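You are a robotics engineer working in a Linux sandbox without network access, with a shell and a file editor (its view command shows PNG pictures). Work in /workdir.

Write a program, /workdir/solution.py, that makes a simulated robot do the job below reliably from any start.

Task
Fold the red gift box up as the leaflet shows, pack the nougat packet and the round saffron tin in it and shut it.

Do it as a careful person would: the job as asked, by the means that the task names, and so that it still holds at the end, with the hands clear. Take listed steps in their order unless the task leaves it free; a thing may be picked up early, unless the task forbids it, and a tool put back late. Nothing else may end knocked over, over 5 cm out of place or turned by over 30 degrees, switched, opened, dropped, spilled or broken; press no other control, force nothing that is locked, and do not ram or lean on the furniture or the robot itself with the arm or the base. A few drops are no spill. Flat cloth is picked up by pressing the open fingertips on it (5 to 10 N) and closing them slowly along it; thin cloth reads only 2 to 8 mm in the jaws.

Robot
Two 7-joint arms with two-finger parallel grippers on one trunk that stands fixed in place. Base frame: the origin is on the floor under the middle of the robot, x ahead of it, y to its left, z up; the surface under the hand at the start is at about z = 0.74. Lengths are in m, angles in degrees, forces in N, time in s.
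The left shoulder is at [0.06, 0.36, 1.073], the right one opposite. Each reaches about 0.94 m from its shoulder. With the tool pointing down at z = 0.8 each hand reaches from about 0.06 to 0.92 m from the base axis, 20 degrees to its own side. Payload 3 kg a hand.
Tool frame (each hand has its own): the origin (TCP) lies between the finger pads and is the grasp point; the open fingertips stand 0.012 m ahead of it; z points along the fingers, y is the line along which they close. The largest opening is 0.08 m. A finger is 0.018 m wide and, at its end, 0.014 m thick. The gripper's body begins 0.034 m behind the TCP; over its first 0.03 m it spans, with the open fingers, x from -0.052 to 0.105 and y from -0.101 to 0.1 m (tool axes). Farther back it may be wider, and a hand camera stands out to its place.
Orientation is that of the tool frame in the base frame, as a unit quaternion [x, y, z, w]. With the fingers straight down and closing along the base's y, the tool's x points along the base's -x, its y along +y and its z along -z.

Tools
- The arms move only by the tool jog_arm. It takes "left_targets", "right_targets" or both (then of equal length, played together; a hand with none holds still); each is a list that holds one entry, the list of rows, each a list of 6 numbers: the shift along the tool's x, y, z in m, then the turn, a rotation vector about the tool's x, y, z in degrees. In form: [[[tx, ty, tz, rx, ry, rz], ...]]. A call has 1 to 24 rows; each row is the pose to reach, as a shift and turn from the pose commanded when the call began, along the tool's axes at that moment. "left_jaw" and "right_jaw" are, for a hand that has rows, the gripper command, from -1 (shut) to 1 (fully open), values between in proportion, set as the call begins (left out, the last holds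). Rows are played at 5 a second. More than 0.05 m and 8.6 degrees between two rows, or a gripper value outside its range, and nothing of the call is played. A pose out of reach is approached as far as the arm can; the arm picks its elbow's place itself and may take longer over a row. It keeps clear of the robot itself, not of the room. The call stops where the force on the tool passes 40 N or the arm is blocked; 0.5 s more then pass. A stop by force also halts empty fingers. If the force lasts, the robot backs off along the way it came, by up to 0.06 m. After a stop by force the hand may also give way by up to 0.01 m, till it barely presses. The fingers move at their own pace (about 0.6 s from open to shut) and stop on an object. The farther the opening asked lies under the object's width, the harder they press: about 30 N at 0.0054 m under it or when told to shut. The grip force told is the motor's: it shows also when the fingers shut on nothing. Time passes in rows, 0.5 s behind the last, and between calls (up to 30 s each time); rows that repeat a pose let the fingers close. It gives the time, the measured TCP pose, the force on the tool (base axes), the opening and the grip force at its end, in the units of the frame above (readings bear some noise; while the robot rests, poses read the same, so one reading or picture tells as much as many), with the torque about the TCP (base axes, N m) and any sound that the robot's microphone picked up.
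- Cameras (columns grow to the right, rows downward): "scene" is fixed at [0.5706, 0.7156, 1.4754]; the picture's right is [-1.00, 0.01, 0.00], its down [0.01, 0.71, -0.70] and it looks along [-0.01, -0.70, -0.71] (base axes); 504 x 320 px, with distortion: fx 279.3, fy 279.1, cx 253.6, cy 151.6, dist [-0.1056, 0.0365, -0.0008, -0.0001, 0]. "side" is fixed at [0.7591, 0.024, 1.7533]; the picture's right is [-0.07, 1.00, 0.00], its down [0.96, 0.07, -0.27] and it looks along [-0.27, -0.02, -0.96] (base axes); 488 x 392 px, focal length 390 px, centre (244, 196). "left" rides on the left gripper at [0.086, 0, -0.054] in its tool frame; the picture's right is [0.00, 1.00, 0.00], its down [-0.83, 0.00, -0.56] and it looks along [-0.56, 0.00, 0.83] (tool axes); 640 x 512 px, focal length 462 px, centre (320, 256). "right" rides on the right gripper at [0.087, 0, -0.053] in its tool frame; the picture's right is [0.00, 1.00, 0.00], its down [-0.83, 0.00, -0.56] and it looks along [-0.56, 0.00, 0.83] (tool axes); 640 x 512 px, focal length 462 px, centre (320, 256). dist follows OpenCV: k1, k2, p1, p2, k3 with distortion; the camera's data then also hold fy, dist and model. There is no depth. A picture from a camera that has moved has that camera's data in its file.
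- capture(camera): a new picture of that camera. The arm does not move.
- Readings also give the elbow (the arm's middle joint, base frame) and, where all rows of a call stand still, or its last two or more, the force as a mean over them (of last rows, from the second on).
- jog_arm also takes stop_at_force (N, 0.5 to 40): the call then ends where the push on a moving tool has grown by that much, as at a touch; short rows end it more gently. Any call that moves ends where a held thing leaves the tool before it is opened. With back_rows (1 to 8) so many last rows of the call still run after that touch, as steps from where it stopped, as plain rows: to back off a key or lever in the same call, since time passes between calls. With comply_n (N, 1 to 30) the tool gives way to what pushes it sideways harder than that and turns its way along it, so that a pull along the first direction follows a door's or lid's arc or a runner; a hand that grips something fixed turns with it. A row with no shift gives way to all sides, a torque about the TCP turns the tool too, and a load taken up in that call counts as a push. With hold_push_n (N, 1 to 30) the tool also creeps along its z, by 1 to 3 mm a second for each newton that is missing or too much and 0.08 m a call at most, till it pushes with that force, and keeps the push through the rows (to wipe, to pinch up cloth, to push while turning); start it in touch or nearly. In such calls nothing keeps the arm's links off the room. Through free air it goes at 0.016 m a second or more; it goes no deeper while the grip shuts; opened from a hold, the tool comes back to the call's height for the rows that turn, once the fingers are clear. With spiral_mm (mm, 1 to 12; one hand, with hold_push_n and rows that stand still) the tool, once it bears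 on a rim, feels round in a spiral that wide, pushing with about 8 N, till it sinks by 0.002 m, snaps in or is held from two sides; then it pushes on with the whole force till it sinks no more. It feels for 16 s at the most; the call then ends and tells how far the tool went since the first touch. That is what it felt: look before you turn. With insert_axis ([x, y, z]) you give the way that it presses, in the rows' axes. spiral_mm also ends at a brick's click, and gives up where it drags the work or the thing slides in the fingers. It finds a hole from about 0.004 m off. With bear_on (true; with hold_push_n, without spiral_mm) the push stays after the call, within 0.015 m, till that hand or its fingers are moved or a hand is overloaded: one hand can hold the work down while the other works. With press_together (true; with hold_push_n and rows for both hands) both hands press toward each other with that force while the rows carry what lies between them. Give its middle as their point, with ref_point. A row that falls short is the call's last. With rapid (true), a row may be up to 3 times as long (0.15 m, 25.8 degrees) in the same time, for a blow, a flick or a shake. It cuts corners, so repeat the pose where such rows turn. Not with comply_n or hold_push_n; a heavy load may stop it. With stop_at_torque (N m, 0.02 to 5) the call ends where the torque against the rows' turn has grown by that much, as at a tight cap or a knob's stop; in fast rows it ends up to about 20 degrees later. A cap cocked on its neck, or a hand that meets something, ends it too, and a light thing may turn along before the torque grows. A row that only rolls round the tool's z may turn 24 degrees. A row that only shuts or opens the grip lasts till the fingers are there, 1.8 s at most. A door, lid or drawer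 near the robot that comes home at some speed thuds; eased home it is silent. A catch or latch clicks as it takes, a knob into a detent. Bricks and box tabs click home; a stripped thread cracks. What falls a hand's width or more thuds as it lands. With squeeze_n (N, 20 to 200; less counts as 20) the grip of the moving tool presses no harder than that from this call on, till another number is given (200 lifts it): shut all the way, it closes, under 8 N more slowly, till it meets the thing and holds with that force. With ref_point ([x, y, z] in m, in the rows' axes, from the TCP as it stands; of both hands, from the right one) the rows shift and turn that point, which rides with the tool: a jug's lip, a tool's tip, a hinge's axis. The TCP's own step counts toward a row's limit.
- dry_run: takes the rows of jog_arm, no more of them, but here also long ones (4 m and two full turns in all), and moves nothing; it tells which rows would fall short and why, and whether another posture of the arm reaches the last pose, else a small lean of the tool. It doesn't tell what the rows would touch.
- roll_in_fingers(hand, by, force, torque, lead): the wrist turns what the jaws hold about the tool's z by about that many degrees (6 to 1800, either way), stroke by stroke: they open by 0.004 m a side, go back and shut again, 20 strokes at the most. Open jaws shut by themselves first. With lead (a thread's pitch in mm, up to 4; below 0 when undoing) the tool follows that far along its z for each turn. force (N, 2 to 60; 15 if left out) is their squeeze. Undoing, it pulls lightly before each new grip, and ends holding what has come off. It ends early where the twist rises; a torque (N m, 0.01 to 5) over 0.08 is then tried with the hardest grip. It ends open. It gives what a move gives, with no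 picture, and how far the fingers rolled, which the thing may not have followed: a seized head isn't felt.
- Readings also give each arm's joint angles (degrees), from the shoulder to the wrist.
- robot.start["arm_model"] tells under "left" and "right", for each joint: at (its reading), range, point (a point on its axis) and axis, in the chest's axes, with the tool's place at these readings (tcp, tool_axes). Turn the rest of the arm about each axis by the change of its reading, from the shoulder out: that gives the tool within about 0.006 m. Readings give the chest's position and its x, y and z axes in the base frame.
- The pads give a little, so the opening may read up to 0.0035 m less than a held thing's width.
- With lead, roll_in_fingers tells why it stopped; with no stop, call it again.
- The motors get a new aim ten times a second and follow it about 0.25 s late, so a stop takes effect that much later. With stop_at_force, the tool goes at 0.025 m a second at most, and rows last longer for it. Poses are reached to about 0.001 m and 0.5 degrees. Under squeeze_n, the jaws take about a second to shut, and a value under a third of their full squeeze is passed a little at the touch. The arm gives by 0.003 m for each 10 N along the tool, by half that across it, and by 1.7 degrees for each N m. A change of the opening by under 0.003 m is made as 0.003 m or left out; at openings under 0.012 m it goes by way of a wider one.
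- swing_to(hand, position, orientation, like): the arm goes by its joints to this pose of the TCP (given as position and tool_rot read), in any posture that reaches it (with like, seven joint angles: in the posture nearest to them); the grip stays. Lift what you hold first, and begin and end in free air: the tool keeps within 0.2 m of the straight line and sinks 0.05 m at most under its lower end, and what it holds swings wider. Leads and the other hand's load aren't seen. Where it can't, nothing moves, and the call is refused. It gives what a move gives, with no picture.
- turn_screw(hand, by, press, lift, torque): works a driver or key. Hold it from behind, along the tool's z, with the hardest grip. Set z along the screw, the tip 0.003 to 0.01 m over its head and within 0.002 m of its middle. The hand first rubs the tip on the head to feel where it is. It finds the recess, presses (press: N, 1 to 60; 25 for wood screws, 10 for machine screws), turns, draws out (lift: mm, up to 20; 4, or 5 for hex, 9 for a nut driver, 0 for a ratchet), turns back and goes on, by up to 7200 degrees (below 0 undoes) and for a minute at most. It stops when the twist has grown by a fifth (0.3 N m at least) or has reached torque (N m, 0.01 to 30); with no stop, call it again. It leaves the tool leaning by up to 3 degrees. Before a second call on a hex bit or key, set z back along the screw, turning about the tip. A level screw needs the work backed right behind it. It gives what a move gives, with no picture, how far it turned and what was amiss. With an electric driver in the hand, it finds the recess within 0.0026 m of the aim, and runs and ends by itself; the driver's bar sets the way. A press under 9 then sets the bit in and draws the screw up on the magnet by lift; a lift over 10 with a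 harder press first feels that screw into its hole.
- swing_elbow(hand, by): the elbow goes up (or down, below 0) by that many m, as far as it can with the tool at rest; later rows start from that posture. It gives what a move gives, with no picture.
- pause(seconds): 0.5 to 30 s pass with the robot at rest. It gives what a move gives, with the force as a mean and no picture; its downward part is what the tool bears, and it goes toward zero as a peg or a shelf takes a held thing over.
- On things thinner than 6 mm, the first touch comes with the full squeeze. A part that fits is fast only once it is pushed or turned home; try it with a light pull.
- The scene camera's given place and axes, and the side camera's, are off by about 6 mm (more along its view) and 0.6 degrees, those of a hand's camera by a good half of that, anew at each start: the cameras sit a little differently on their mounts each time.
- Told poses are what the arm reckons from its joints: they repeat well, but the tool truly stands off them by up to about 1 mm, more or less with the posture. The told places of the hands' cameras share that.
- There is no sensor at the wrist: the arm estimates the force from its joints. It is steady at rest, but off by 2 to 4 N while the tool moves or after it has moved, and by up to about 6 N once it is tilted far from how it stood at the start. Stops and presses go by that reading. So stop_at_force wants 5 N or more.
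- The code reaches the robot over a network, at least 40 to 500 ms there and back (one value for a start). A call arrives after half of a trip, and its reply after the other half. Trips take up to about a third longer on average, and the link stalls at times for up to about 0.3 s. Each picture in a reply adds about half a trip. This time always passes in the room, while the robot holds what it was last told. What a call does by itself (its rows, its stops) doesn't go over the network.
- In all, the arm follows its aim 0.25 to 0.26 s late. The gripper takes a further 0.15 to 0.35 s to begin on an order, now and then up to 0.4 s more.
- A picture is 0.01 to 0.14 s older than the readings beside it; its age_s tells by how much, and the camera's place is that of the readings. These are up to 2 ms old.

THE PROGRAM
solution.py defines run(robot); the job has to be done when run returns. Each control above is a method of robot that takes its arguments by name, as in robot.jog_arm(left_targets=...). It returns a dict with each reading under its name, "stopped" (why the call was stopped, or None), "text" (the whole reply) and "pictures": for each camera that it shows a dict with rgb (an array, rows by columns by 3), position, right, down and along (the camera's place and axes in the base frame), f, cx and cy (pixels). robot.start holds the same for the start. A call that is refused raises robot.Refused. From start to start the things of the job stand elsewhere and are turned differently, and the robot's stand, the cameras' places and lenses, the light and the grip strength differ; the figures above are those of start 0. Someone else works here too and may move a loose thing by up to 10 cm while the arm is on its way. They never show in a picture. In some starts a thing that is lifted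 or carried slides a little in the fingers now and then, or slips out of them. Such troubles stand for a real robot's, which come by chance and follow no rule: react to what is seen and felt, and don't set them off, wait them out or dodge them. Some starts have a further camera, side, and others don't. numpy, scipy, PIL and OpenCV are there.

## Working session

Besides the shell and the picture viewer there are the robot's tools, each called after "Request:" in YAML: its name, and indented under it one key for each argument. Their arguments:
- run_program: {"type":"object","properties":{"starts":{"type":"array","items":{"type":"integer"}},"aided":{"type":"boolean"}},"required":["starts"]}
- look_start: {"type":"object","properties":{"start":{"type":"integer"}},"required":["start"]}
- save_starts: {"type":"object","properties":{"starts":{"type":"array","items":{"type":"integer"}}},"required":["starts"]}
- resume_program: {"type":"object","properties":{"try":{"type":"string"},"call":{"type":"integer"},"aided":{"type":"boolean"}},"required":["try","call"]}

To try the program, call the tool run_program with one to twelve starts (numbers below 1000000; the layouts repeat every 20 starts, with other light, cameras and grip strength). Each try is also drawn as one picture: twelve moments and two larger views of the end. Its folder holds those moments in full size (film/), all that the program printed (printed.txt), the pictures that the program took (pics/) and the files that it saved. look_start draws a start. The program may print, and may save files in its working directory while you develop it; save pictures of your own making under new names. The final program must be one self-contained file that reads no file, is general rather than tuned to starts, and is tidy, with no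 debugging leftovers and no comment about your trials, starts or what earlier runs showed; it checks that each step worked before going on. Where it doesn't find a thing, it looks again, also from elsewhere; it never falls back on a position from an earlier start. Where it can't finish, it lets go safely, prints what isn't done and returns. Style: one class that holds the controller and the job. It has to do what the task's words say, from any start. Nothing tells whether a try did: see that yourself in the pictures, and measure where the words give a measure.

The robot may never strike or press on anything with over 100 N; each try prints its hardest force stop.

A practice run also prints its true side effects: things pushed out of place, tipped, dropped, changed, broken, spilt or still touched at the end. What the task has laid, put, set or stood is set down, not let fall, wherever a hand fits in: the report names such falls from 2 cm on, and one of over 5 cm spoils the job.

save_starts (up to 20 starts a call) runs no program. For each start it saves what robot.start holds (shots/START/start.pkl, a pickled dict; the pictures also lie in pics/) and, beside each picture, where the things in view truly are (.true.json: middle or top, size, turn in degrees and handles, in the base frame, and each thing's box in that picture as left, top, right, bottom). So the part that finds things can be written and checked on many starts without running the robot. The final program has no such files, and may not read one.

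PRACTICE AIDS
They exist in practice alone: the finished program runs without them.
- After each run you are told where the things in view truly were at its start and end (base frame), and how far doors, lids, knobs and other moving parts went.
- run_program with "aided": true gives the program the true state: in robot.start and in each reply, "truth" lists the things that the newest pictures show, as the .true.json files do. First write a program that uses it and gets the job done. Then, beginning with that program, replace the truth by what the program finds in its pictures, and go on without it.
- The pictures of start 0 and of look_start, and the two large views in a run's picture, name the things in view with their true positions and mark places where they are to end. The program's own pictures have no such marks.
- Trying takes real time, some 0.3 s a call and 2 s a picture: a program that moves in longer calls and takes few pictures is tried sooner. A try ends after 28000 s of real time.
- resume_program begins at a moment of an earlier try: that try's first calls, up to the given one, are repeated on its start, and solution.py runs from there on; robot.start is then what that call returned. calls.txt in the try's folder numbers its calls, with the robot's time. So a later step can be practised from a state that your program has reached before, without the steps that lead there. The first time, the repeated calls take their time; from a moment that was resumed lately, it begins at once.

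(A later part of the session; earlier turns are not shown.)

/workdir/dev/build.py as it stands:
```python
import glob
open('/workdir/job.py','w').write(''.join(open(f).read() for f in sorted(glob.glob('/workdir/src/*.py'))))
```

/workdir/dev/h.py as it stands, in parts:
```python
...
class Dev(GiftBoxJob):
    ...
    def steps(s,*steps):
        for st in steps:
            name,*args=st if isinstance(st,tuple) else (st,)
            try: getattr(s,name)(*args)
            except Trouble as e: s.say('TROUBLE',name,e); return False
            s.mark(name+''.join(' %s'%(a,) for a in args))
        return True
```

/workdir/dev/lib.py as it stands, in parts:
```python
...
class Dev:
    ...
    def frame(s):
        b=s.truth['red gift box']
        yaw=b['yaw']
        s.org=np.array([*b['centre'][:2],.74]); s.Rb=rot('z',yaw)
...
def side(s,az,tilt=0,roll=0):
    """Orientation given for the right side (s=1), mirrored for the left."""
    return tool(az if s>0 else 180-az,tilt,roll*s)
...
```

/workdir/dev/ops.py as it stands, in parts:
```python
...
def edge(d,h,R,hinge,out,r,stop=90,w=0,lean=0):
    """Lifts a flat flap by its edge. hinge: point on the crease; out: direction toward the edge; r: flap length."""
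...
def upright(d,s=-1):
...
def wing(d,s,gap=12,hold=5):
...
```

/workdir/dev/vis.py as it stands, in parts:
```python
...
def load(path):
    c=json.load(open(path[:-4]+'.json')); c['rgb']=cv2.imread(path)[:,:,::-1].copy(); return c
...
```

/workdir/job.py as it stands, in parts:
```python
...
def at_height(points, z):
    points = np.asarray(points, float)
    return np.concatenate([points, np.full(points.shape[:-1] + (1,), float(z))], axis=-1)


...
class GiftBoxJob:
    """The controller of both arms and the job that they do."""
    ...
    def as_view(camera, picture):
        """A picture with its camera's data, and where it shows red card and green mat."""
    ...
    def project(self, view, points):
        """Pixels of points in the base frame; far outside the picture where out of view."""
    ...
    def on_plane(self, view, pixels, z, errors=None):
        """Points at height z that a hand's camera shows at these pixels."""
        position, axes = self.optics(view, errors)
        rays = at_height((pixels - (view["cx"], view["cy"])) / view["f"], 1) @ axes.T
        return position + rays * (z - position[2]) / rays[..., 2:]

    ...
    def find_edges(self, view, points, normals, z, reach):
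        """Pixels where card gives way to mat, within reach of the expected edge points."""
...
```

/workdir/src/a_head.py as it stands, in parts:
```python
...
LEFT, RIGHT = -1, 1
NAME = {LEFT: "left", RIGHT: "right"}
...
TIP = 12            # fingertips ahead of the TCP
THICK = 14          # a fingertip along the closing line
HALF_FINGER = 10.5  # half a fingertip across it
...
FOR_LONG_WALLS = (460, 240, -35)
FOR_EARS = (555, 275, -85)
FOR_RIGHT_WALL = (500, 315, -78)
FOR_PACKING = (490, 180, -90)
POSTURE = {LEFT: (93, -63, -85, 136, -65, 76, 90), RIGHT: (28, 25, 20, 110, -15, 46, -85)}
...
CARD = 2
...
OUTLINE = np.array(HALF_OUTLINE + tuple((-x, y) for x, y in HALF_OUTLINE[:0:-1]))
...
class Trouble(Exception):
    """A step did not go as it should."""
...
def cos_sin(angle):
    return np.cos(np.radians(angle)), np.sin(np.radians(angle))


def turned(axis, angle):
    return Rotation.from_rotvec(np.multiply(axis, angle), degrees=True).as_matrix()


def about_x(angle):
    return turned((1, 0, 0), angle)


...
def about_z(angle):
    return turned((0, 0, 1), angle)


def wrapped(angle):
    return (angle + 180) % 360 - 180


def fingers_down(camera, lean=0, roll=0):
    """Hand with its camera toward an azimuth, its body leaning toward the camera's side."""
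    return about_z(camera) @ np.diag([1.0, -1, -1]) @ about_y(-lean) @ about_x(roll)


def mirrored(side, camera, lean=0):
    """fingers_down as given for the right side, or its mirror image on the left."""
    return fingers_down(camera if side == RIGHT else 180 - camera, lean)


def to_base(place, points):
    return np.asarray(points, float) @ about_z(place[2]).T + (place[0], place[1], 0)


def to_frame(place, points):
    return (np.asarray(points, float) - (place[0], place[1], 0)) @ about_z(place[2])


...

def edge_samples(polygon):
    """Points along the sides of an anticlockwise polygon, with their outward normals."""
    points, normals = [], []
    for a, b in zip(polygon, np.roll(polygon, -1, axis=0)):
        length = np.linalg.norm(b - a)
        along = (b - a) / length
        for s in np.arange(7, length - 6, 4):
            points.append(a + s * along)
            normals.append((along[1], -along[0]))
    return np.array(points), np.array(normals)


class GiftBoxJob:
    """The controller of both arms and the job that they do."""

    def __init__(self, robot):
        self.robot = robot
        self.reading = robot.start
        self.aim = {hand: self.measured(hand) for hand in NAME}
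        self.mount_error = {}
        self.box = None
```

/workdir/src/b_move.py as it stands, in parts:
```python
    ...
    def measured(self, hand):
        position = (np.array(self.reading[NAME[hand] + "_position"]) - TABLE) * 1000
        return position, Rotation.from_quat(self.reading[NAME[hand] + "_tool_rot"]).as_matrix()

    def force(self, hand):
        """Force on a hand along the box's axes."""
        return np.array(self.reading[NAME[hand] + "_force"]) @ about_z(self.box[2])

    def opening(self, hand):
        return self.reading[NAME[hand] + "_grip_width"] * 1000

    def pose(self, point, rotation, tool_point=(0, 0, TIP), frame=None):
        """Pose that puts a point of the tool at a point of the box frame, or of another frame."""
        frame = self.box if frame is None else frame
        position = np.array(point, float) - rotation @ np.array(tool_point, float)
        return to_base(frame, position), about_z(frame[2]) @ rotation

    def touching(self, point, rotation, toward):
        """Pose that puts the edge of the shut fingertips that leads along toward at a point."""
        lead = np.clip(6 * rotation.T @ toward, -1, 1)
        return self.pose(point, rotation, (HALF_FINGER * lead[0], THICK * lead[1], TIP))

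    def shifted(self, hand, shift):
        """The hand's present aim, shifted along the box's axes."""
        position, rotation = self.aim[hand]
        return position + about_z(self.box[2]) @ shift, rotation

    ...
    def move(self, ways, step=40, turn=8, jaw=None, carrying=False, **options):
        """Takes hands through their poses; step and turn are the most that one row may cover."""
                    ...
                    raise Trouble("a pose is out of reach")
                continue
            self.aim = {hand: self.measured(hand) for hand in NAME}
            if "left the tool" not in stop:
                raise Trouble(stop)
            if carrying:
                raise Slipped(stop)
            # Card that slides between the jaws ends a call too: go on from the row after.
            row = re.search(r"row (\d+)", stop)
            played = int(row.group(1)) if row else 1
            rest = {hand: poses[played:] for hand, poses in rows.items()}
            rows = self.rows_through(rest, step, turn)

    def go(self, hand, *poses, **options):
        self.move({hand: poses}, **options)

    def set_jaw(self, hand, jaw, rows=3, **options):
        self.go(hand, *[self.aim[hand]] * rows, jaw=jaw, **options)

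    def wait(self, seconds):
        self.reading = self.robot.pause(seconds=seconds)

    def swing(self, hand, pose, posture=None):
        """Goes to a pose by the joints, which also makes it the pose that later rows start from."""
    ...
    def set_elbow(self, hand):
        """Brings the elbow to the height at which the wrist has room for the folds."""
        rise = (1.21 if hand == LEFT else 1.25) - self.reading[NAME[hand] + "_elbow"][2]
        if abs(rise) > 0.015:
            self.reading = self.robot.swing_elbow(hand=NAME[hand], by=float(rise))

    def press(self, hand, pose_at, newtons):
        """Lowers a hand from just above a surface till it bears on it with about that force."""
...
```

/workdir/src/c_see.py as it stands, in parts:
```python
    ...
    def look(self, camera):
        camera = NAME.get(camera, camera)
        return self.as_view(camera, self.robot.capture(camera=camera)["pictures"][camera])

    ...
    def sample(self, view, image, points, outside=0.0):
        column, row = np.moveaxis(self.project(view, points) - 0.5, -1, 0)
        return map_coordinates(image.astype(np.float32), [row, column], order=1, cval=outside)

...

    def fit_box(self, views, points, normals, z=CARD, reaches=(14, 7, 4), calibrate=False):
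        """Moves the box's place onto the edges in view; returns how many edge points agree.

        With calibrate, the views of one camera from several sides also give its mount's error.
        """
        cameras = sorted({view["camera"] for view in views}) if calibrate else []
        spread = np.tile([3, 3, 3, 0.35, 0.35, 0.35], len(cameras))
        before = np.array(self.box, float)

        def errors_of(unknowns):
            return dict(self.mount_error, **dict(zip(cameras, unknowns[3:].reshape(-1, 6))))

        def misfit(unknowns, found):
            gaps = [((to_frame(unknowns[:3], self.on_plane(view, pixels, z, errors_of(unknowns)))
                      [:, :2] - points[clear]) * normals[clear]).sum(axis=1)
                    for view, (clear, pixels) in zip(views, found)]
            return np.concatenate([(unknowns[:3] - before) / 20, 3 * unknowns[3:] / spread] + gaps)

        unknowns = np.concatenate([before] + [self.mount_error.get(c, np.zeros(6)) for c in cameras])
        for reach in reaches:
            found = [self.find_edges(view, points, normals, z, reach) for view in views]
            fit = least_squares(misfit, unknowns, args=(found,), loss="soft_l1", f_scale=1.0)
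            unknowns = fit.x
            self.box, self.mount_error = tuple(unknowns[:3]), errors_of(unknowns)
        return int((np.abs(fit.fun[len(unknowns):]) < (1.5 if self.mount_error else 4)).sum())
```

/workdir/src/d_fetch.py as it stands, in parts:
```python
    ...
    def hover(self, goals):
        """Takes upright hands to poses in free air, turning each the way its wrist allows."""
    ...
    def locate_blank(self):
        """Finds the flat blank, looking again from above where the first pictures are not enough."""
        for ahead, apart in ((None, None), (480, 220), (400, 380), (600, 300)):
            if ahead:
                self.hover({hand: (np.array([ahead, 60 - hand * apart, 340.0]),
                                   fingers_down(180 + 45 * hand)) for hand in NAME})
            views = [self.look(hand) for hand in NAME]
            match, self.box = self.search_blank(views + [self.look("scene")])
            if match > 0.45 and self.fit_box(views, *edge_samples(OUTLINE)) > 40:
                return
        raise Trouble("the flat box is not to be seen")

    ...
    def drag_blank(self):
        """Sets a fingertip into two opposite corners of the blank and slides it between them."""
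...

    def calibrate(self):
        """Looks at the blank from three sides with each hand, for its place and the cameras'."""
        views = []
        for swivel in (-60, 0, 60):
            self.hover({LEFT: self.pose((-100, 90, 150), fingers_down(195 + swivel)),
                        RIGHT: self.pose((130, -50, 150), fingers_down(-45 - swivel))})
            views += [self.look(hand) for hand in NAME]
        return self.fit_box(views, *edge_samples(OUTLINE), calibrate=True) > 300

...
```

```bash
cd /workdir; ls runs/068_start13/pics | grep right.png; python - <<'E'
import cv2,numpy as np,glob
fs=sorted(glob.glob('/workdir/runs/068_start13/pics/*_right.png'))[-5:]
fs=[fs[0],fs[1],fs[2],fs[4],'/workdir/shots/14/pics/000_right.png','/workdir/shots/3/pics/000_right.png']
ims=[cv2.resize(cv2.imread(f)[::-1,::-1],(480,384),interpolation=cv2.INTER_AREA) for f in fs]
cv2.imwrite('/workdir/tmp/a.png',np.vstack([np.hstack(ims[i:i+3]) for i in range(0,6,3)]))
E
```

```text
241_right.png
249_right.png
252_right.png
261_right.pngTraceback (most recent call last):
  File "<stdin>", line 3, in <module>
IndexError: list index out of range
```

View /workdir/tmp/a.png

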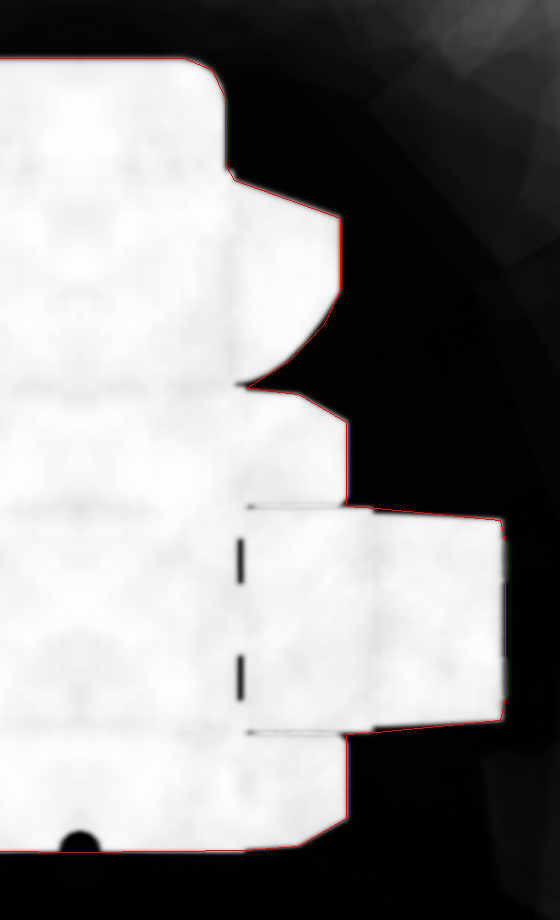

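```bash
cd /workdir; python - <<'E'
import cv2,numpy as np,glob
fs=sorted(glob.glob('/workdir/runs/068_start13/pics/*_right.png'))+['/workdir/shots/14/pics/000_right.png','/workdir/shots/3/pics/000_right.png']
ims=[cv2.resize(cv2.imread(f)[::-1,::-1],(480,384),interpolation=cv2.INTER_AREA) for f in fs]
cv2.imwrite('/workdir/tmp/a.png',np.vstack([np.hstack(ims[i:i+3]) for i in range(0,6,3)]))
E
```

```text
(no output)
```

View /workdir/tmp/a.png

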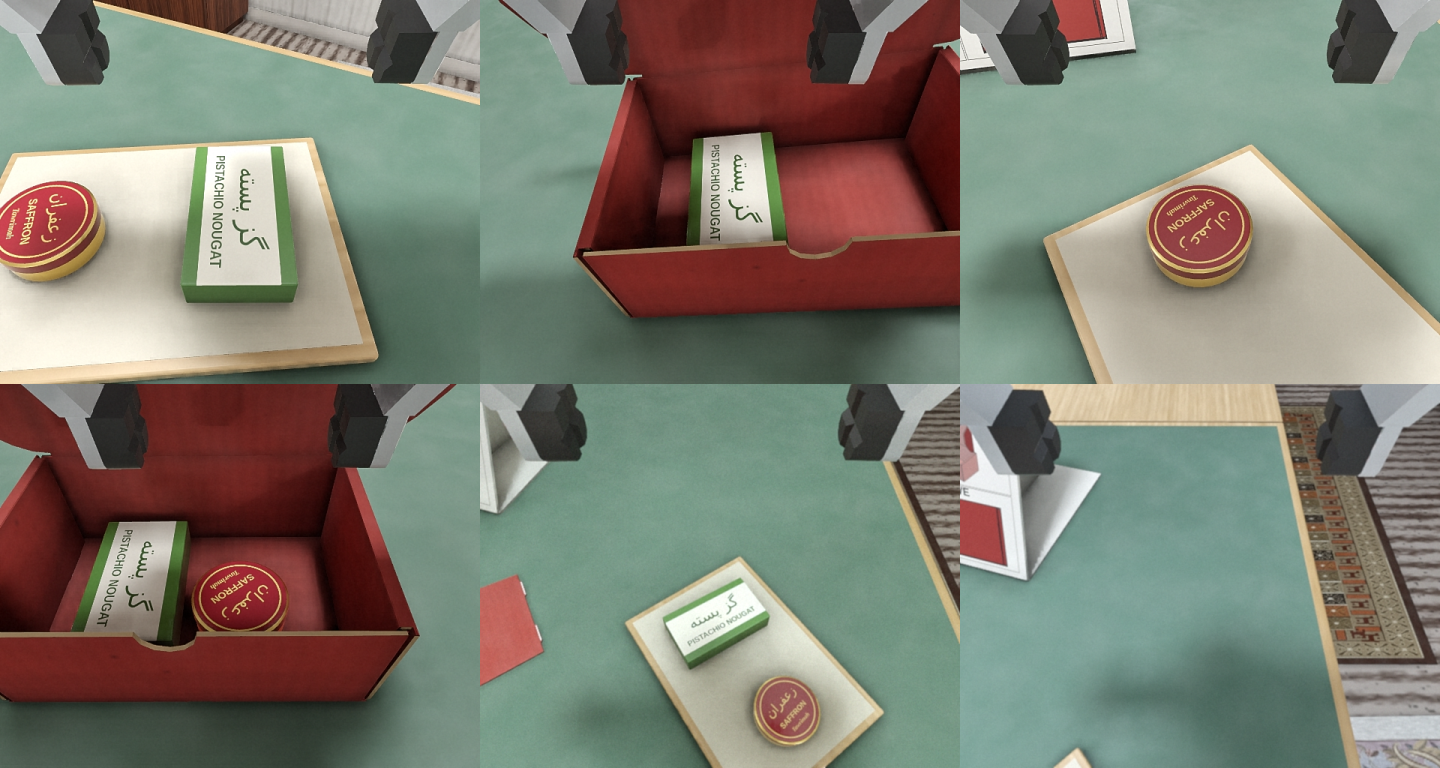

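```bash
cd /workdir; python - <<'E'
s=open('src/a_head.py').read()
s=s.replace('''def edge_samples(polygon):
    """Points along the sides of an anticlockwise polygon, with their outward normals."""
    points, normals = [], []
    for a, b in zip(polygon, np.roll(polygon, -1, axis=0)):
        length = np.linalg.norm(b - a)
        along = (b - a) / length
        for s in np.arange(7, length - 6, 4):
            points.append(a + s * along)
            normals.append((along[1], -along[0]))
    return np.array(points), np.array(normals)
''','''def edge_samples(polygon):
    """Rows (x, y, normal x, normal y) along the sides of an anticlockwise polygon."""
    samples = []
    for a, b in zip(polygon, np.roll(polygon, -1, axis=0)):
        length = np.linalg.norm(b - a)
        along = (b - a) / length
        samples += [(*(a + s * along), along[1], -along[0]) for s in np.arange(7, length - 6, 4)]
    return np.array(samples)


# Edges that stand out against the mat: of the blank but for its white tabs, of its side panels
# alone, and of the foot of the finished box.
BLANK_EDGES = np.array([e for e in edge_samples(OUTLINE) if abs(e[0]) < 210 or abs(e[1]) < 16])
PANEL_EDGES = BLANK_EDGES[np.abs(BLANK_EDGES[:, 0]) > 150]
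FOOT_EDGES = edge_samples(np.array([(-87, -57), (87, -57), (87, 57), (-87, 57)]))
''')
open('src/a_head.py','w').write(s)
s=open('src/c_see.py').read()
s=s.replace('def fit_box(self, views, points, normals, z=CARD, reaches=(14, 7, 4), calibrate=False):','def fit_box(self, views, edges, z=CARD, reaches=(14, 7, 4), calibrate=False):')
s=s.replace("""        cameras = sorted(""","""        points, normals = edges[:, :2], edges[:, 2:]
        cameras = sorted(""")
s+='''    def refit(self, edges=PANEL_EDGES):
        """Corrects the box's place by what both hands see, where they see enough of it."""
        before = self.box
        if self.fit_box([self.look(hand) for hand in NAME], edges, reaches=(12, 6, 3)) < 15:
            self.box = before

    def shares(self, view, points):
        """Shares of points of the box frame at which a picture shows card, and mat."""
        points = to_base(self.box, points)
        return tuple(self.sample(view, view[kind], points).mean() for kind in ("card", "mat"))

    def bare(self, hand, points):
        """Whether a hand sees the mat, not card, at these points of the box frame."""
        card, mat = self.shares(self.look(hand), points)
        return mat > 2 * card

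'''
open('src/c_see.py','w').write(s)
s=open('src/d_fetch.py').read()
s=s.replace('*edge_samples(OUTLINE)','BLANK_EDGES')
a=s.index('    def calibrate(self)')
s=s[:a]+'''    def survey_blank(self):
        """Looks at the blank from three sides with each hand, for its place and the cameras'."""
        x, y = np.clip(self.box[:2], (420, 0), (570, 300))
        views = []
        for swivel in (-60, 0, 60):
            self.hover({LEFT: (np.array([x + 10, y + 135, 180]), fingers_down(160 + swivel)),
                        RIGHT: (np.array([x + 10, y - 135, 180]), fingers_down(260 - swivel))})
            views += [self.look(hand) for hand in NAME]
        return self.fit_box(views, BLANK_EDGES, calibrate=True) > 250

    def fetch_blank(self):
        for _ in range(9):
            self.mount_error = {}
            self.locate_blank()
            if not self.survey_blank():
                continue
            off = np.subtract(self.box, FOR_LONG_WALLS)
            if np.hypot(*off[:2]) < 15 and abs(wrapped(off[2])) < 4:
                return
            self.drag_blank()
        raise Trouble("the flat box does not come to where both hands reach it")

'''
s=s.replace("""            if self.fit_box([self.look(hand) for hand in NAME], BLANK_EDGES,
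                            calibrate=height == 40) < 20 or np.abs(self.box - planned).max() > 14:
""","""            agreeing = self.fit_box([self.look(hand) for hand in NAME], BLANK_EDGES)
            if agreeing < 20 or np.abs(self.box - planned).max() > 8:
""")
open('src/d_fetch.py','w').write(s)
s=open('src/b_move.py').read()
s=s.replace("""            self.aim = {hand: self.measured(hand) for hand in NAME}
            if "left the tool" not in stop:""","""            meant, self.aim = self.aim, {hand: self.measured(hand) for hand in NAME}
            if "left the tool" not in stop:""")
s=s.replace("""            row = re.search""","""            for idle in NAME.keys() - rows.keys():
                self.go(idle, meant[idle], step=1.5)
            row = re.search""")
open('src/b_move.py','w').write(s)
E
cat > src/e_hold.py <<'E'
    # ---- Holding and sliding the box ----

    def hold_base(self):
        """The left hand presses on the base, out of the front wall's way."""
        rotation = fingers_down(90, 24)

        def over(z):
            return self.touching((0, 44, z), rotation, DOWN)

        self.go(LEFT, self.pose((0, 45, 110), rotation), over(8), jaw=60)
        self.press(LEFT, over, 21)

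    def hold_panel(self, hand):
        """A hand presses on the flat side panel of its side."""
        rotation = mirrored(hand, 0, 14)

        def over(z):
            return self.touching((hand * 172, 0, z), rotation, DOWN)

        self.go(hand, self.pose((hand * 190, -10, 110), rotation), over(8), jaw=76)
        self.press(hand, over, 22)

    def hold_rim(self, hand):
        """A hand presses on the top of its side wall, leaning out of the wing's way."""
        rotation = mirrored(hand, 0, 45)

        def over(z):
            return self.pose((hand * 82, 0, 66 + z), rotation, (-9, 0, TIP))

        self.go(hand, self.pose((hand * 140, 0, 130), rotation), over(10), jaw=76)
        self.press(hand, over, 13)

    def stop_pressing(self, hand):
        self.go(hand, self.shifted(hand, (0, 0, 20)), self.shifted(hand, (hand * 30, 0, 115)))

    def at_front_wall(self, hand, y=-57, z=50, x=45, frame=None):
        return self.pose((hand * x, y, z), mirrored(hand, 0, 22), (0, 0, 0), frame)

    def holds_card(self, hand):
        return 0.9 < self.opening(hand) < 4.5

    def pinch_front(self, hand):
        """A hand takes the front wall between its fingers, which also sets that wall upright."""
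        self.go(hand, self.at_front_wall(hand, -70, 130, 170), self.at_front_wall(hand, -66, 100),
                self.at_front_wall(hand, -64, 50), jaw=40)
        self.go(hand, *[self.at_front_wall(hand)] * 2, jaw=16, step=3)
        self.set_jaw(hand, 8, rows=2)
        self.set_jaw(hand, 0, squeeze_n=30)
        self.go(hand, self.at_front_wall(hand, z=48), step=1)
        if not self.holds_card(hand):
            raise Trouble("the front wall is not between the fingers")

    def release_front(self, hand):
        self.go(hand, *[self.at_front_wall(hand)] * 4, self.at_front_wall(hand, -60, 100),
                self.at_front_wall(hand, -70, 130, 170), jaw=28)

    def slide(self, goal, grip):
        """The left hand, posed by grip in each frame, slides the box; the right keeps beside it."""
        start = np.array(self.box)
        places = [start + share * (goal - start) for share in np.linspace(0, 1, 9)[1:]]
        beside, rotation = to_frame(start, self.aim[RIGHT][0]), about_z(-start[2]) @ self.aim[RIGHT][1]
        self.move({LEFT: [grip(place) for place in places],
                   RIGHT: [self.pose(beside, rotation, (0, 0, 0), place) for place in places]},
                  step=10, turn=4)
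        self.box = goal

    def slide_by_front(self, goal):
        self.slide(goal, lambda place: self.at_front_wall(LEFT, frame=place))
        self.go(LEFT, self.at_front_wall(LEFT, z=48))

E
cat > src/f_walls.py <<'E'
    # ---- Front and back wall, ears ----

    def lift_edge(self, hand, rotation, hinge, outward, length, top=90, lean=0):
        """Feels for the free edge of a flat flap and raises it with the back of a finger.

        A first push on the edge bends the crease a little; the second gets well under the edge.
        """
        outward = np.array([*outward, 0.0])
        axis = np.cross((0, 0, 1), outward)
        back = -np.sign(rotation[:, 1] @ outward)

        def finger(distance, z, up=0, tilt=0):
            return self.pose((*hinge, z) + distance * outward, turned(axis, tilt - 1.5) @ rotation,
                             (0, back * (THICK + 0.26 * up), TIP - up))

        def bitten(angle):
            c, s = cos_sin(angle)
            return finger((radius + np.interp(angle, (25, 50), (0, 1))) * c, 1.5 + radius * s, 6,
                          np.interp(angle, (25, 65), (0, lean)))

        self.go(hand, finger(length + 12, 5))
        self.go(hand, finger(length + 12, -1.5), step=1.5)
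        low = self.measured(hand)[0][2] - finger(length, 0)[0][2] + 0.2
        self.go(hand, finger(length + 12, low), finger(length + 7, low), step=2)
        free = self.force(hand) @ outward
        for distance in np.arange(length + 6, length - 7, -1):
            self.go(hand, finger(distance, low))
            push = self.force(hand) @ outward - free
            if push > 3:
                length = distance + push / 3
                break
        radius = length - 2.5
        middle = np.multiply((*hinge, 0), np.abs(outward))
        beneath = np.array([middle + u * outward + v * axis
                            for u in range(30, 49, 6) for v in range(-36, 37, 12)])
        for _ in range(4):
            arc = [cos_sin(angle) for angle in (0, 2, 5, 9, 14, 20, 26) + (32,) * 13]
            self.go(hand, finger(radius + 0.5, low), *[finger(radius * c, low + radius * s) for c, s in arc])
            self.go(hand, finger(length + 6, low + radius / 2 - 2), finger(length + 8, low + 4),
                    finger(length + 7, low + 0.5), step=8)
            self.go(hand, finger(length + 2, low + 0.5),
                    bitten(np.degrees(np.arcsin((low + 5) / radius))), step=2)
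            self.go(hand, *[bitten(a) for a in (9, 13, 19, 26, 33, *range(40, top + 1, 10))], step=12)
            if self.bare(hand, beneath):
                return
            self.go(hand, finger(length + 12, 65), finger(length + 12, 5))
            self.go(hand, finger(length + 7, low), step=1.5)
            radius -= 0.5
        raise Trouble("a flap does not come up from the table")

    def fold_front_wall(self):
        """Raises the front wall and creases it far over, so that it springs back to upright."""
        def pushing(angle, radius=46, swivel=1, rise=0):
            c, s = cos_sin(angle)
            rotation = about_x(np.interp(angle, (70, 130), (10, 15))) @ fingers_down(-90 * swivel)
            return self.touching((27, -57 - radius * c, 1 + radius * s + rise), rotation, (0, 1, 0))

        self.swing(LEFT, self.pose((0, 60, 200), fingers_down(90, 20)), POSTURE[LEFT])
        self.swing(RIGHT, self.pose((27, -140, 200), fingers_down(0)), POSTURE[RIGHT])
        self.hold_base()
        self.go(RIGHT, self.pose((27, -138, 150), fingers_down(0)), jaw=0)
        self.lift_edge(RIGHT, fingers_down(0), (27, -56), (0, -1), 60, top=70, lean=12)
        self.go(RIGHT, *[pushing(72, swivel=share) for share in np.linspace(0, 1, 10)],
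                *[pushing(angle) for angle in (*range(80, 141, 10), 147)])
        self.wait(9)
        self.go(RIGHT, pushing(130), pushing(110), pushing(90), pushing(70, 50), pushing(60, 70),
                pushing(60, 70, rise=50))

    def fold_back_wall(self):
        """Takes the tuck flap and leads the lid over the box, which creases the back wall."""
        rotation = fingers_down(180)

        def tips(y, z):
            return self.pose((-15, y, z), rotation)

        def leading(wall, lid):
            (c1, s1), (c2, s2) = cos_sin(wall), cos_sin(wall + lid)
            return self.pose((-15, 56 + 62 * c1 + 110 * c2, 1 + 62 * s1 + 110 * s2),
                             about_x(np.clip(wall - 120, 0, 20)) @ rotation, (0, 0, TIP + 22))

        self.go(LEFT, self.pose((0, 50, 60), fingers_down(90, 20)), tips(303, 100), jaw=0)
        self.set_elbow(LEFT)
        self.hold_panel(RIGHT)
        self.refit(BLANK_EDGES[BLANK_EDGES[:, 1] > -55])
        self.lift_edge(LEFT, rotation, (-15, 228), (0, 1), 53)
        self.go(LEFT, tips(275, 40), tips(298, 30), tips(298, 62), step=12)
        self.go(LEFT, tips(262, 62), tips(262, 28), tips(250, 28), tips(238, 30), tips(226, 30),
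                jaw=34, step=10)
        self.set_jaw(LEFT, 0, rows=4, squeeze_n=20)
        if not self.holds_card(LEFT):
            raise Trouble("the tuck flap is not between the fingers")
        self.go(LEFT, *[leading(0, lid) for lid in (5, 15, 25)],
                *[leading(wall, 25 if wall < 120 else 20) for wall in range(10, 131, 10)],
                leading(138, 18), leading(143, 15), step=25)
        self.wait(9)
        self.go(LEFT, *[leading(wall, 18) for wall in (135, 125, 115, 105, 98)], leading(90, 15),
                leading(83, 8), step=25)
        self.go(LEFT, *[self.aim[LEFT]] * 3, self.shifted(LEFT, (0, 0, 65)),
                self.pose((-30, -70, 255), rotation), jaw=40)

    def turn_for_ears(self):
        """The left hand slides the box by its front wall to where the ears are within reach."""
        def tips(y, z, frame=None):
            return self.pose((-30, y, z), fingers_down(180), frame=frame)

        self.set_elbow(LEFT)
        self.go(LEFT, tips(-64, 90), tips(-62, 40), jaw=40)
        self.go(LEFT, tips(-57, 40), step=3)
        self.set_jaw(LEFT, 0, rows=4, squeeze_n=20)
        if not self.holds_card(LEFT):
            raise Trouble("the front wall is not between the fingers")
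        self.stop_pressing(RIGHT)
        self.slide(FOR_EARS, lambda place: tips(-57, 40.5, place))
        self.hold_panel(RIGHT)
        self.go(LEFT, *[tips(-57, 40)] * 3, tips(-77, 42), tips(-95, 42), tips(-85, 50),
                tips(-80, 100), jaw=40)

    def fold_front_ear(self, hand):
        def pushing(angle, gap=0, rise=0):
            slant = np.interp(angle, (55, 105), (1, 0))
            z = np.interp(angle, (0, 30, 60), (17, 18, 22)) + rise
            radius, off = np.interp(angle, (90, 135), (39, 41)), 1 + gap
            c, s = cos_sin(angle)
            return self.pose((hand * (83.5 + radius * c + off * s), -60 + radius * s - off * c, z),
                             fingers_down(-90, 9 * slant, -15 * slant * hand),
                             (-HALF_FINGER * np.clip((90 - angle) / 15, -1, 1), hand * THICK, TIP))

        self.set_elbow(hand)
        self.go(hand, pushing(0, 32, 80), jaw=0)
        self.refit()
        self.go(hand, pushing(0, 32), pushing(0, 14))
        self.go(hand, *[pushing(angle) for angle in range(0, 166, 15)], step=10)
        self.wait(4)
        self.go(hand, *[pushing(angle) for angle in (150, 135, 120, *range(110, 69, -5))],
                pushing(70, 5, 80), step=15)

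    def fold_back_ear(self, hand):
        """The inner face of the rear finger hooks the ear from behind, below the lid's wing."""
        def hooking(angle, radius=40, gap=0, z=28):
            c, s = cos_sin(angle)
            rotation = mirrored(hand, -min(angle, 90), np.interp(angle, (0, 20, 70), (28, 26, 12)))
            return self.pose((hand * (83.5 + radius * c + (1 + gap) * s),
                              59.5 - radius * s + (1 + gap) * c, z), rotation,
                             (-9 * np.clip((angle - 90) / 20, 0, 1), -hand * 25, TIP))

        self.set_elbow(hand)
        self.go(hand, self.pose((hand * 150, -60, 100), fingers_down(-90)), jaw=50)
        self.refit()
        self.go(hand, self.pose((hand * 190, -50, 95), mirrored(hand, 0, 15)), hooking(0, 95, 26, 70),
                hooking(0, 85, 26), hooking(0, 42, 26), hooking(0, 42, 10))
        self.go(hand, *[hooking(a, 42 if a < 100 else 38) for a in (*range(0, 151, 15), 160)], step=10)
        self.wait(5)
        self.go(hand, *[hooking(angle) for angle in (140, 120, 110, *range(100, 69, -5))],
                hooking(70, 45, 5, 100), step=12)

    def fold_ears(self, hand):
        self.fold_front_ear(hand)
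        self.fold_back_ear(hand)
        self.stop_pressing(-hand)
        self.set_elbow(hand)
        self.hold_panel(RIGHT if hand == RIGHT else LEFT)

    def straighten_walls(self):
        """Pushes the front and the back wall upright again, as the ears have levered them out."""
        def tips(y, z, face=1):
            return self.pose((-40, y, z), fingers_down(-90), (-HALF_FINGER * face, 0, TIP))

        self.set_elbow(LEFT)
        self.go(LEFT, self.pose((-150, -70, 110), fingers_down(-90)), jaw=0)
        self.refit()
        self.go(LEFT, tips(-105, 100), tips(-105, 38))
        self.go(LEFT, tips(-91, 38), tips(-59, 38), step=6)
        self.go(LEFT, tips(-72, 38), step=1.5)
        self.go(LEFT, tips(-90, 100), tips(-70, 260), tips(185, 260, -1), tips(185, 180, -1))
        self.go(LEFT, tips(130, 185, -1), tips(100, 195, -1), tips(30, 195, -1), step=12)
        self.go(LEFT, tips(90, 195, -1), step=5)
        self.go(LEFT, tips(100, 260, -1), self.pose((-230, -20, 260), fingers_down(-90)),
                self.pose((-230, -20, 130), fingers_down(-90)))

E
cat > src/g_sides.py <<'E'
    # ---- Side walls ----

    def fold_side_wall(self, hand):
        """Raises a side panel, rolls its inner half over the ears and clicks its tabs home."""
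        rotation = fingers_down(-90)

        def finger(x, z, jaw=0, y=-3):
            return self.pose((hand * x, y, z), rotation, (0, hand * (THICK + jaw / 2), TIP))

        def curling(outer, inner, jaw):
            x, z = ((86, 1) + 61.5 * np.array(cos_sin(outer)) + 5 * np.array(cos_sin(outer + inner / 2))
                    + 45 * np.array(cos_sin(outer + inner)) + cos_sin(outer + inner - 90))
            return finger(x, z, jaw)

        def astride(x, z):
            return self.pose((hand * x, -3, z), rotation)

        self.go(hand, finger(220, 130, y=-20), jaw=0)
        self.refit(PANEL_EDGES[PANEL_EDGES[:, 0] * hand > 0])
        self.go(hand, finger(220, 60, y=-20))
        if hand == LEFT:
            self.set_elbow(hand)
        self.lift_edge(hand, rotation, (hand * 150, -20), (hand, 0), 62, top=80)
        for jaw, angles in ((0, ((5, 78), (20, 70), (30, 66), (40, 62))), (14, ((50, 60),)),
                            (28, ((62, 58),)), (42, ((75, 60),)), (52, ((88, 68), (90, 80), (90, 90)))):
            self.go(hand, *[curling(outer, inner, jaw) for outer, inner in angles], jaw=jaw, step=12)
        for angle in (10, 35, 55, 70, 82):
            c, s = cos_sin(angle)
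            jaw = 7.5 + 44 * c
            self.go(hand, *[astride(88 - jaw / 2, max(65 - 46 * s, 21))] * 2, jaw=jaw, step=8,
                    squeeze_n=20)
        self.go(hand, *[astride(84, 21)] * 8, jaw=5)
        heard = self.reading["text"]
        for newtons in (15, 30, 30, 30):
            if "click" not in heard:
                self.set_jaw(hand, None, rows=8, hold_push_n=newtons, bear_on=True)
                heard += self.reading["text"]
        self.go(hand, *[astride(84, 21)] * 4, astride(84, 125), jaw=24)
        self.swing(hand, self.pose((hand * 170, -40, 140), rotation))
        if "click" not in heard:
            raise Trouble("the tabs of a side wall do not click in")

    def fold_left_wall(self):
        self.stop_pressing(RIGHT)
        self.refit()
        self.pinch_front(RIGHT)
        self.fold_side_wall(LEFT)

    def fold_right_wall(self):
        self.pinch_front(LEFT)
        self.release_front(RIGHT)
        self.slide_by_front(FOR_RIGHT_WALL)
        self.set_elbow(LEFT)
        self.fold_side_wall(RIGHT)
        self.slide_by_front(FOR_PACKING)
        self.release_front(LEFT)

E
sed -i 's/^TABLE = np.array.*/&\nDOWN = (0, 0, -1)/' src/a_head.py
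python - <<'E'
s=open('/workdir/src/f_walls.py').read()
a=s.index('    def fold_ears(self, hand)'); b=s.index('    def straighten_walls')
s=s[:a]+'''    def fold_ears(self, hand):
        """One hand folds both ears of its side while the other presses on its panel."""
        self.fold_front_ear(hand)
        self.fold_back_ear(hand)
        self.stop_pressing(-hand)
        self.set_elbow(hand)
        self.hold_panel(hand)

'''+s[b:]
open('/workdir/src/f_walls.py','w').write(s)
E
python dev/build.py; cat > solution.py <<'E'
import sys; sys.path.insert(0,'/workdir')
from dev.h import *
def run(robot):
    d=Dev(robot); d.steps('fetch_blank','fold_front_wall','fold_back_wall','turn_for_ears',('fold_ears',LEFT),('fold_ears',RIGHT),'straighten_walls','fold_left_wall','fold_right_wall')
E
```

```text
(no output)
```

Request:
run_program:
  starts: [4]
  aided: true

```text
start 4: the program ran to its end; ended at 265 s after 210 calls; force stops 0; side effects: none; picture: runs/076_start4/film.png
truly, at the start (base frame, m): red gift box middle [0.469, 0.129, 0.741], turned -33.0 degrees; nougat packet middle [0.623, -0.387, 0.759], turned -169.0 degrees; red gift box inside top [0.471, 0.132, 0.742], turned -33.0 degrees; round saffron tin middle [0.598, -0.293, 0.758], turned -157.0 degrees; red gift box right back ear middle [0.606, 0.142, 0.741], turned to 0.0 degrees (shut 90.0, open 0.0); red gift box right lid wing middle [0.648, 0.22, 0.741], turned to 0.0 degrees (shut 90.0, open 0.0); red gift box back wall middle [0.516, 0.202, 0.741], turned to -0.0 degrees (shut 90.0, open 0.0); red gift box right outer wall middle [0.567, 0.065, 0.741], turned to -0.0 degrees (shut 90.0, open 0.0); red gift box right wall top middle [0.595, 0.047, 0.741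], turned to 0.0 degrees (shut 90.0, open 0.0); red gift box lid middle [0.563, 0.274, 0.741], turned to 0.0 degrees (shut 90.0, open 0.0); red gift box right inner wall middle [0.623, 0.029, 0.741], turned to 0.0 degrees (shut 90.0, open 0.0); gift board middle [0.611, -0.343, 0.744], turned -165.0 degrees; red gift box tuck flap middle [0.608, 0.343, 0.741], turned to -0.0 degrees (shut 90.0, open 0.0); red gift box right front ear middle [0.514, -0.002, 0.741], turned to -0.0 degrees (shut 90.0, open 0.0); red gift box left lid wing middle [0.479, 0.33, 0.741], turned to 0.0 degrees (shut 90.0, open 0.0); red gift box left back ear middle [0.425, 0.259, 0.741], turned to 0.0 degrees (shut 90.0, open 0.0)
truly, at the end (base frame, m): red gift box middle [0.464, 0.198, 0.741], turned -34.0 degrees; nougat packet middle [0.623, -0.387, 0.759], turned -169.0 degrees; red gift box inside top [0.466, 0.201, 0.742], turned -34.0 degrees; red gift box right front ear middle [0.505, 0.066, 0.741], turned to -0.0 degrees (shut 90.0, open 0.0); red gift box right outer wall middle [0.56, 0.132, 0.741], turned to -0.0 degrees (shut 90.0, open 0.0); red gift box right wall top middle [0.588, 0.113, 0.741], turned to 0.0 degrees (shut 90.0, open 0.0); red gift box right inner wall middle [0.615, 0.094, 0.741], turned to 0.0 degrees (shut 90.0, open 0.0); red gift box left lid wing middle [0.478, 0.398, 0.741], turned to 0.0 degrees (shut 90.0, open 0.0); red gift box tuck flap middle [0.608, 0.409, 0.741], turned to -0.0 degrees (shut 90.0, open 0.0); red gift box front wall middle [0.415, 0.126, 0.741], turned to 0.0 degrees (shut 90.0, open 0.0); red gift box right back ear middle [0.601, 0.207, 0.741], turned to 0.0 degrees (shut 90.0, open 0.0); red gift box lid middle [0.561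, 0.34, 0.741], turned to 0.0 degrees (shut 90.0, open 0.0); red gift box back wall middle [0.513, 0.27, 0.741], turned to -0.0 degrees (shut 90.0, open 0.0); red gift box left back ear middle [0.422, 0.329, 0.741], turned to 0.0 degrees (shut 90.0, open 0.0); red gift box right lid wing middle [0.645, 0.285, 0.741], turned to 0.0 degrees (shut 90.0, open 0.0); red gift box left front ear middle [0.326, 0.188, 0.741], turned to 0.0 degrees (shut 90.0, open 0.0)
truly, parts that move: red gift box right back ear turns from 90 (shut) to 0 (open) degrees: 0 at the start, 0 to 0 on the way, 0 at the end; red gift box right lid wing turns from 90 (shut) to 0 (open) degrees: 0 at the start, 0 to 0 on the way, 0 at the end; red gift box back wall turns from 90 (shut) to 0 (open) degrees: -0 at the start, -0 to -0 on the way, -0 at the end; red gift box right outer wall turns from 90 (shut) to 0 (open) degrees: -0 at the start, -0 to -0 on the way, -0 at the end; red gift box right wall top turns from 90 (shut) to 0 (open) degrees: 0 at the start, 0 to 0.1 on the way, 0 at the end; red gift box lid turns from 90 (shut) to 0 (open) degrees: 0 at the start, 0 to 0 on the way, 0 at the end; red gift box right inner wall turns from 90 (shut) to 0 (open) degrees: 0 at the start, 0 to 0 on the way, 0 at the end; red gift box tuck flap turns from 90 (shut) to 0 (open) degrees: -0 at the start, -0 to -0 on the way, -0 at the end
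TROUBLE fetch_blank the flat box does not come to where both hands reach it
```

```bash
cd /workdir; grep -E "fit|>>" runs/076_start4/log.txt | head -14; grep -E "drag_blank" -A1 runs/076_start4/log.txt | grep -v -E "fit|capt|--" | cut -c1-170 | head -22
```

```text
   fit 105 [472.7 131.2 -32.8] [-2 -4 -0] 
   fit 579 [469.2 131.3 -33.2] [+1 -2 +0]  l [ 0.4  0.7  1.1  0.9 -5.   5.6] r [-1.8  7.6  7.5  0.7 -3.3  4.9]
   fit 120 [469.4 133.5 -32.9] [+2 -4 -0] 
   fit 36 [462.2 135.6 -35. ] [+9 -2 +2] 
   fit 109 [473.  146.3 -32. ] [-1 -8 -1] 
   fit 515 [467.7 143.1 -33.2] [+2 -2 +0]  l [ 1.3  1.   1.3  0.8 -7.   8.4] r [ 5.5  2.8  2.8 -1.2 -8.6  7.2]
   fit 97 [467.8 144.7 -32.9] [+3 -4 -0] 
   fit 30 [464.7 147.1 -33.4] [+7 -4 +0] 
   fit 90 [472.1 164.9 -32.3] [-4 -5 -2] 
   fit 580 [466.6 165.  -34. ] [+1 -2 +0]  l [-0.2  0.9  1.4  0.8 -3.9  3.9] r [-2.1  8.   7.2  1.1 -2.9  3.6]
   fit 122 [466.9 167.4 -33.8] [+2 -4 -0] 
   fit 37 [459.6 169.4 -36. ] [+9 -1 +2] 
   fit 112 [470.5 177.8 -33. ] [-1 -7 -1] 
   fit 522 [465.6 174.7 -34.1] [+2 -2 +0]  l [ 0.7  0.8  1.2  1.  -6.3  7.7] r [ 6.2  2.3  2.5 -2.  -9.7  6.5]
#16 jog_a drag_blank:454 | l p[-92 246  51] F[ 0  1 -3] w0 q4 142 q6 17 q7 -36 | r p[153 -80  52] F[2 0 0] w0 q4 114 q6 32 q7 -101
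      [+2 -4 -0] 
#19 jog_a drag_blank:454 | l p[-91 246  23] F[ 0  1 -2] w0 q4 141 q6 14 q7 -37 | r p[153 -80  22] F[1 0 0] w0 q4 116 q6 28 q7 -98
      [+9 -2 +2] 
#20 jog_a drag_blank:455 | l p[-91 246  13] F[ 0  1 -1] w0 q4 140 q6 12 q7 -37 | r p[152 -80  13] F[-1 -1  2] w0 q4 115 q6 27 q7 -97
#21 jog_a drag_blank:456 | l p[-83 238  13] F[ 1  1 -2] w0 q4 140 q6 12 q7 -36 | r p[145 -72  13] F[1 1 1] w0 q4 114 q6 28 q7 -96
      [+9 -1 +2] 
#22 jog_a drag_blank:457 | l p[-130  301   13] F[ 3  2 -2] w0 q4 139 q6 13 q7 -44 | r p[103  -5  13] F[1 0 0] w0 q4 101 q6 34 q7 -94
      [+3 +5 +2] 
#23 jog_a drag_blank:457 | l p[-145  322   13] F[1 0 0] w0 q4 138 q6 14 q7 -48 | r p[83 13 13] F[ 1 -1  1] w0 q4 98 q6 36 q7 -92
      [+2 +7 +2] 
#24 jog_a drag_blank:459 | l p[-87 242 172] F[-1  2 -1] w0 q4 140 q6 36 q7 -50 | r p[148 -76 172] F[ 2  0 -1] w0 q4 102 q6 50 q7 -94
      [+64 -77 +2] 
#40 jog_a drag_blank:454 | l p[-91 246  52] F[ 2  0 -1] w0 q4 142 q6 18 q7 -31 | r p[152 -79  52] F[1 0 2] w0 q4 113 q6 33 q7 -99
      [+3 -4 -0] 
#43 jog_a drag_blank:454 | l p[-91 246  22] F[-1  0 -1] w0 q4 141 q6 14 q7 -31 | r p[152 -80  22] F[ 1 -1  1] w0 q4 113 q6 30 q7 -99
      [+7 -4 +0] 
#44 jog_a drag_blank:455 | l p[-91 246  12] F[ 1  1 -1] w0 q4 141 q6 13 q7 -30 | r p[153 -80  13] F[1 0 0] w0 q4 112 q6 29 q7 -98
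#45 jog_a drag_blank:456 | l p[-84 238  13] F[-1  2 -3] w0 q4 140 q6 13 q7 -29 | r p[144 -73  12] F[ 3 -2  0] w0 q4 111 q6 29 q7 -98
      [+0 +0 -1] 
#46 jog_a drag_blank:457 | l p[-125  305   13] F[ 1  1 -1] w0 q4 138 q6 14 q7 -39 | r p[98 -8 13] F[0 0 0] w0 q4 99 q6 36 q7 -92
      [-7 +13 -1] 
```

```bash
cd /workdir; cat > tmp/cal.py <<'E'
import sys,pickle,glob,json; sys.path.insert(0,'/workdir')
from job import *
np.set_printoptions(precision=1,suppress=True,linewidth=220)
class R: start=pickle.load(open(f'/workdir/shots/0/start.pkl','rb'))
def views(run):
    out=[]
    for f in sorted(glob.glob('/workdir/runs/%s*/pics/*.png'%run)):
        if '/000_' in f: continue
        c=json.load(open(f[:-4]+'.json')); c['rgb']=cv2.imread(f)[:,:,::-1].copy(); c['file']=f; out.append(GiftBoxJob.as_view(f[:-4].split('_')[-1],c))
    return out
def resid(j,v,E=BLANK_EDGES,z=CARD,reach=5):
    c,px=j.find_edges(v,E[:,:2],E[:,2:],z,reach); P=to_frame(j.box,j.on_plane(v,px,z))[:,:2]
    return ((P-E[c,:2])*E[c,2:]).sum(1),E[c],px
if __name__=='__main__':
    V=views(sys.argv[1]); a=int(sys.argv[2]); j=GiftBoxJob(R); j.box=eval(sys.argv[3]); V=V[a:a+8]
    print(j.fit_box(V[:6],BLANK_EDGES,calibrate=True,reaches=(14,10,7,5,4)),np.array(j.box),{k:np.r_[e[:3],e[3:]*10] for k,e in j.mount_error.items()})
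    ims=[]
    for v in V:
        r,E,px=resid(j,v,reach=7); A=np.c_[E[:,2:],np.ones(len(r))]; k=np.linalg.lstsq(A,r,rcond=None)[0]
        print(v['file'][-14:],v.get('age_s'),len(r),'rms %.2f'%r.std(),'shift,bias',k,'left %.2f'%(r-A@k).std())
        im=v['rgb'][:,:,::-1].copy()
        for p in j.project(v,to_base(j.box,at_height(BLANK_EDGES[:,:2],2))):
            if abs(p).max()<2000: cv2.circle(im,(int(p[0]),int(p[1])),1,(255,255,0),-1)
        for p in px: cv2.circle(im,(int(p[0]),int(p[1])),2,(0,255,255),-1)
        ims.append(cv2.resize(im[::-1,::-1],(400,320),interpolation=cv2.INTER_AREA))
    cv2.imwrite('/workdir/tmp/a.png',np.vstack([np.hstack(ims[0::2]),np.hstack(ims[1::2])]))
E
python tmp/cal.py 076 3 "(469,129,-33)"
```

```text
539 [469.2 128.6 -33.3] {'left': array([-3.8,  0. ,  0.7, -1.3, -2.1,  7.3]), 'right': array([-4.1,  4.5,  6.7, -0.7, -1.8,  6.2])}
s/005_left.png 0.126 119 rms 1.81 shift,bias [-2.8  0.1  0.6] left 0.78
/007_right.png 0.115 91 rms 1.11 shift,bias [-0.7 -1.2  0.1] left 0.49
s/009_left.png 0.131 129 rms 0.74 shift,bias [-0.8 -0.   0.2] left 0.57
/010_right.png 0.127 168 rms 0.64 shift,bias [ 0.7  0.3 -0. ] left 0.47
s/013_left.png 0.116 102 rms 1.39 shift,bias [0.6 2.1 0.1] left 0.43
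/014_right.png 0.128 107 rms 1.56 shift,bias [ 3.6 -0.7 -0.3] left 0.44
s/016_left.png 0.132 99 rms 2.26 shift,bias [-3.4  1.3  0.2] left 0.59
/018_right.png 0.131 87 rms 1.22 shift,bias [ 1.  -1.1 -0.2] left 0.67
```

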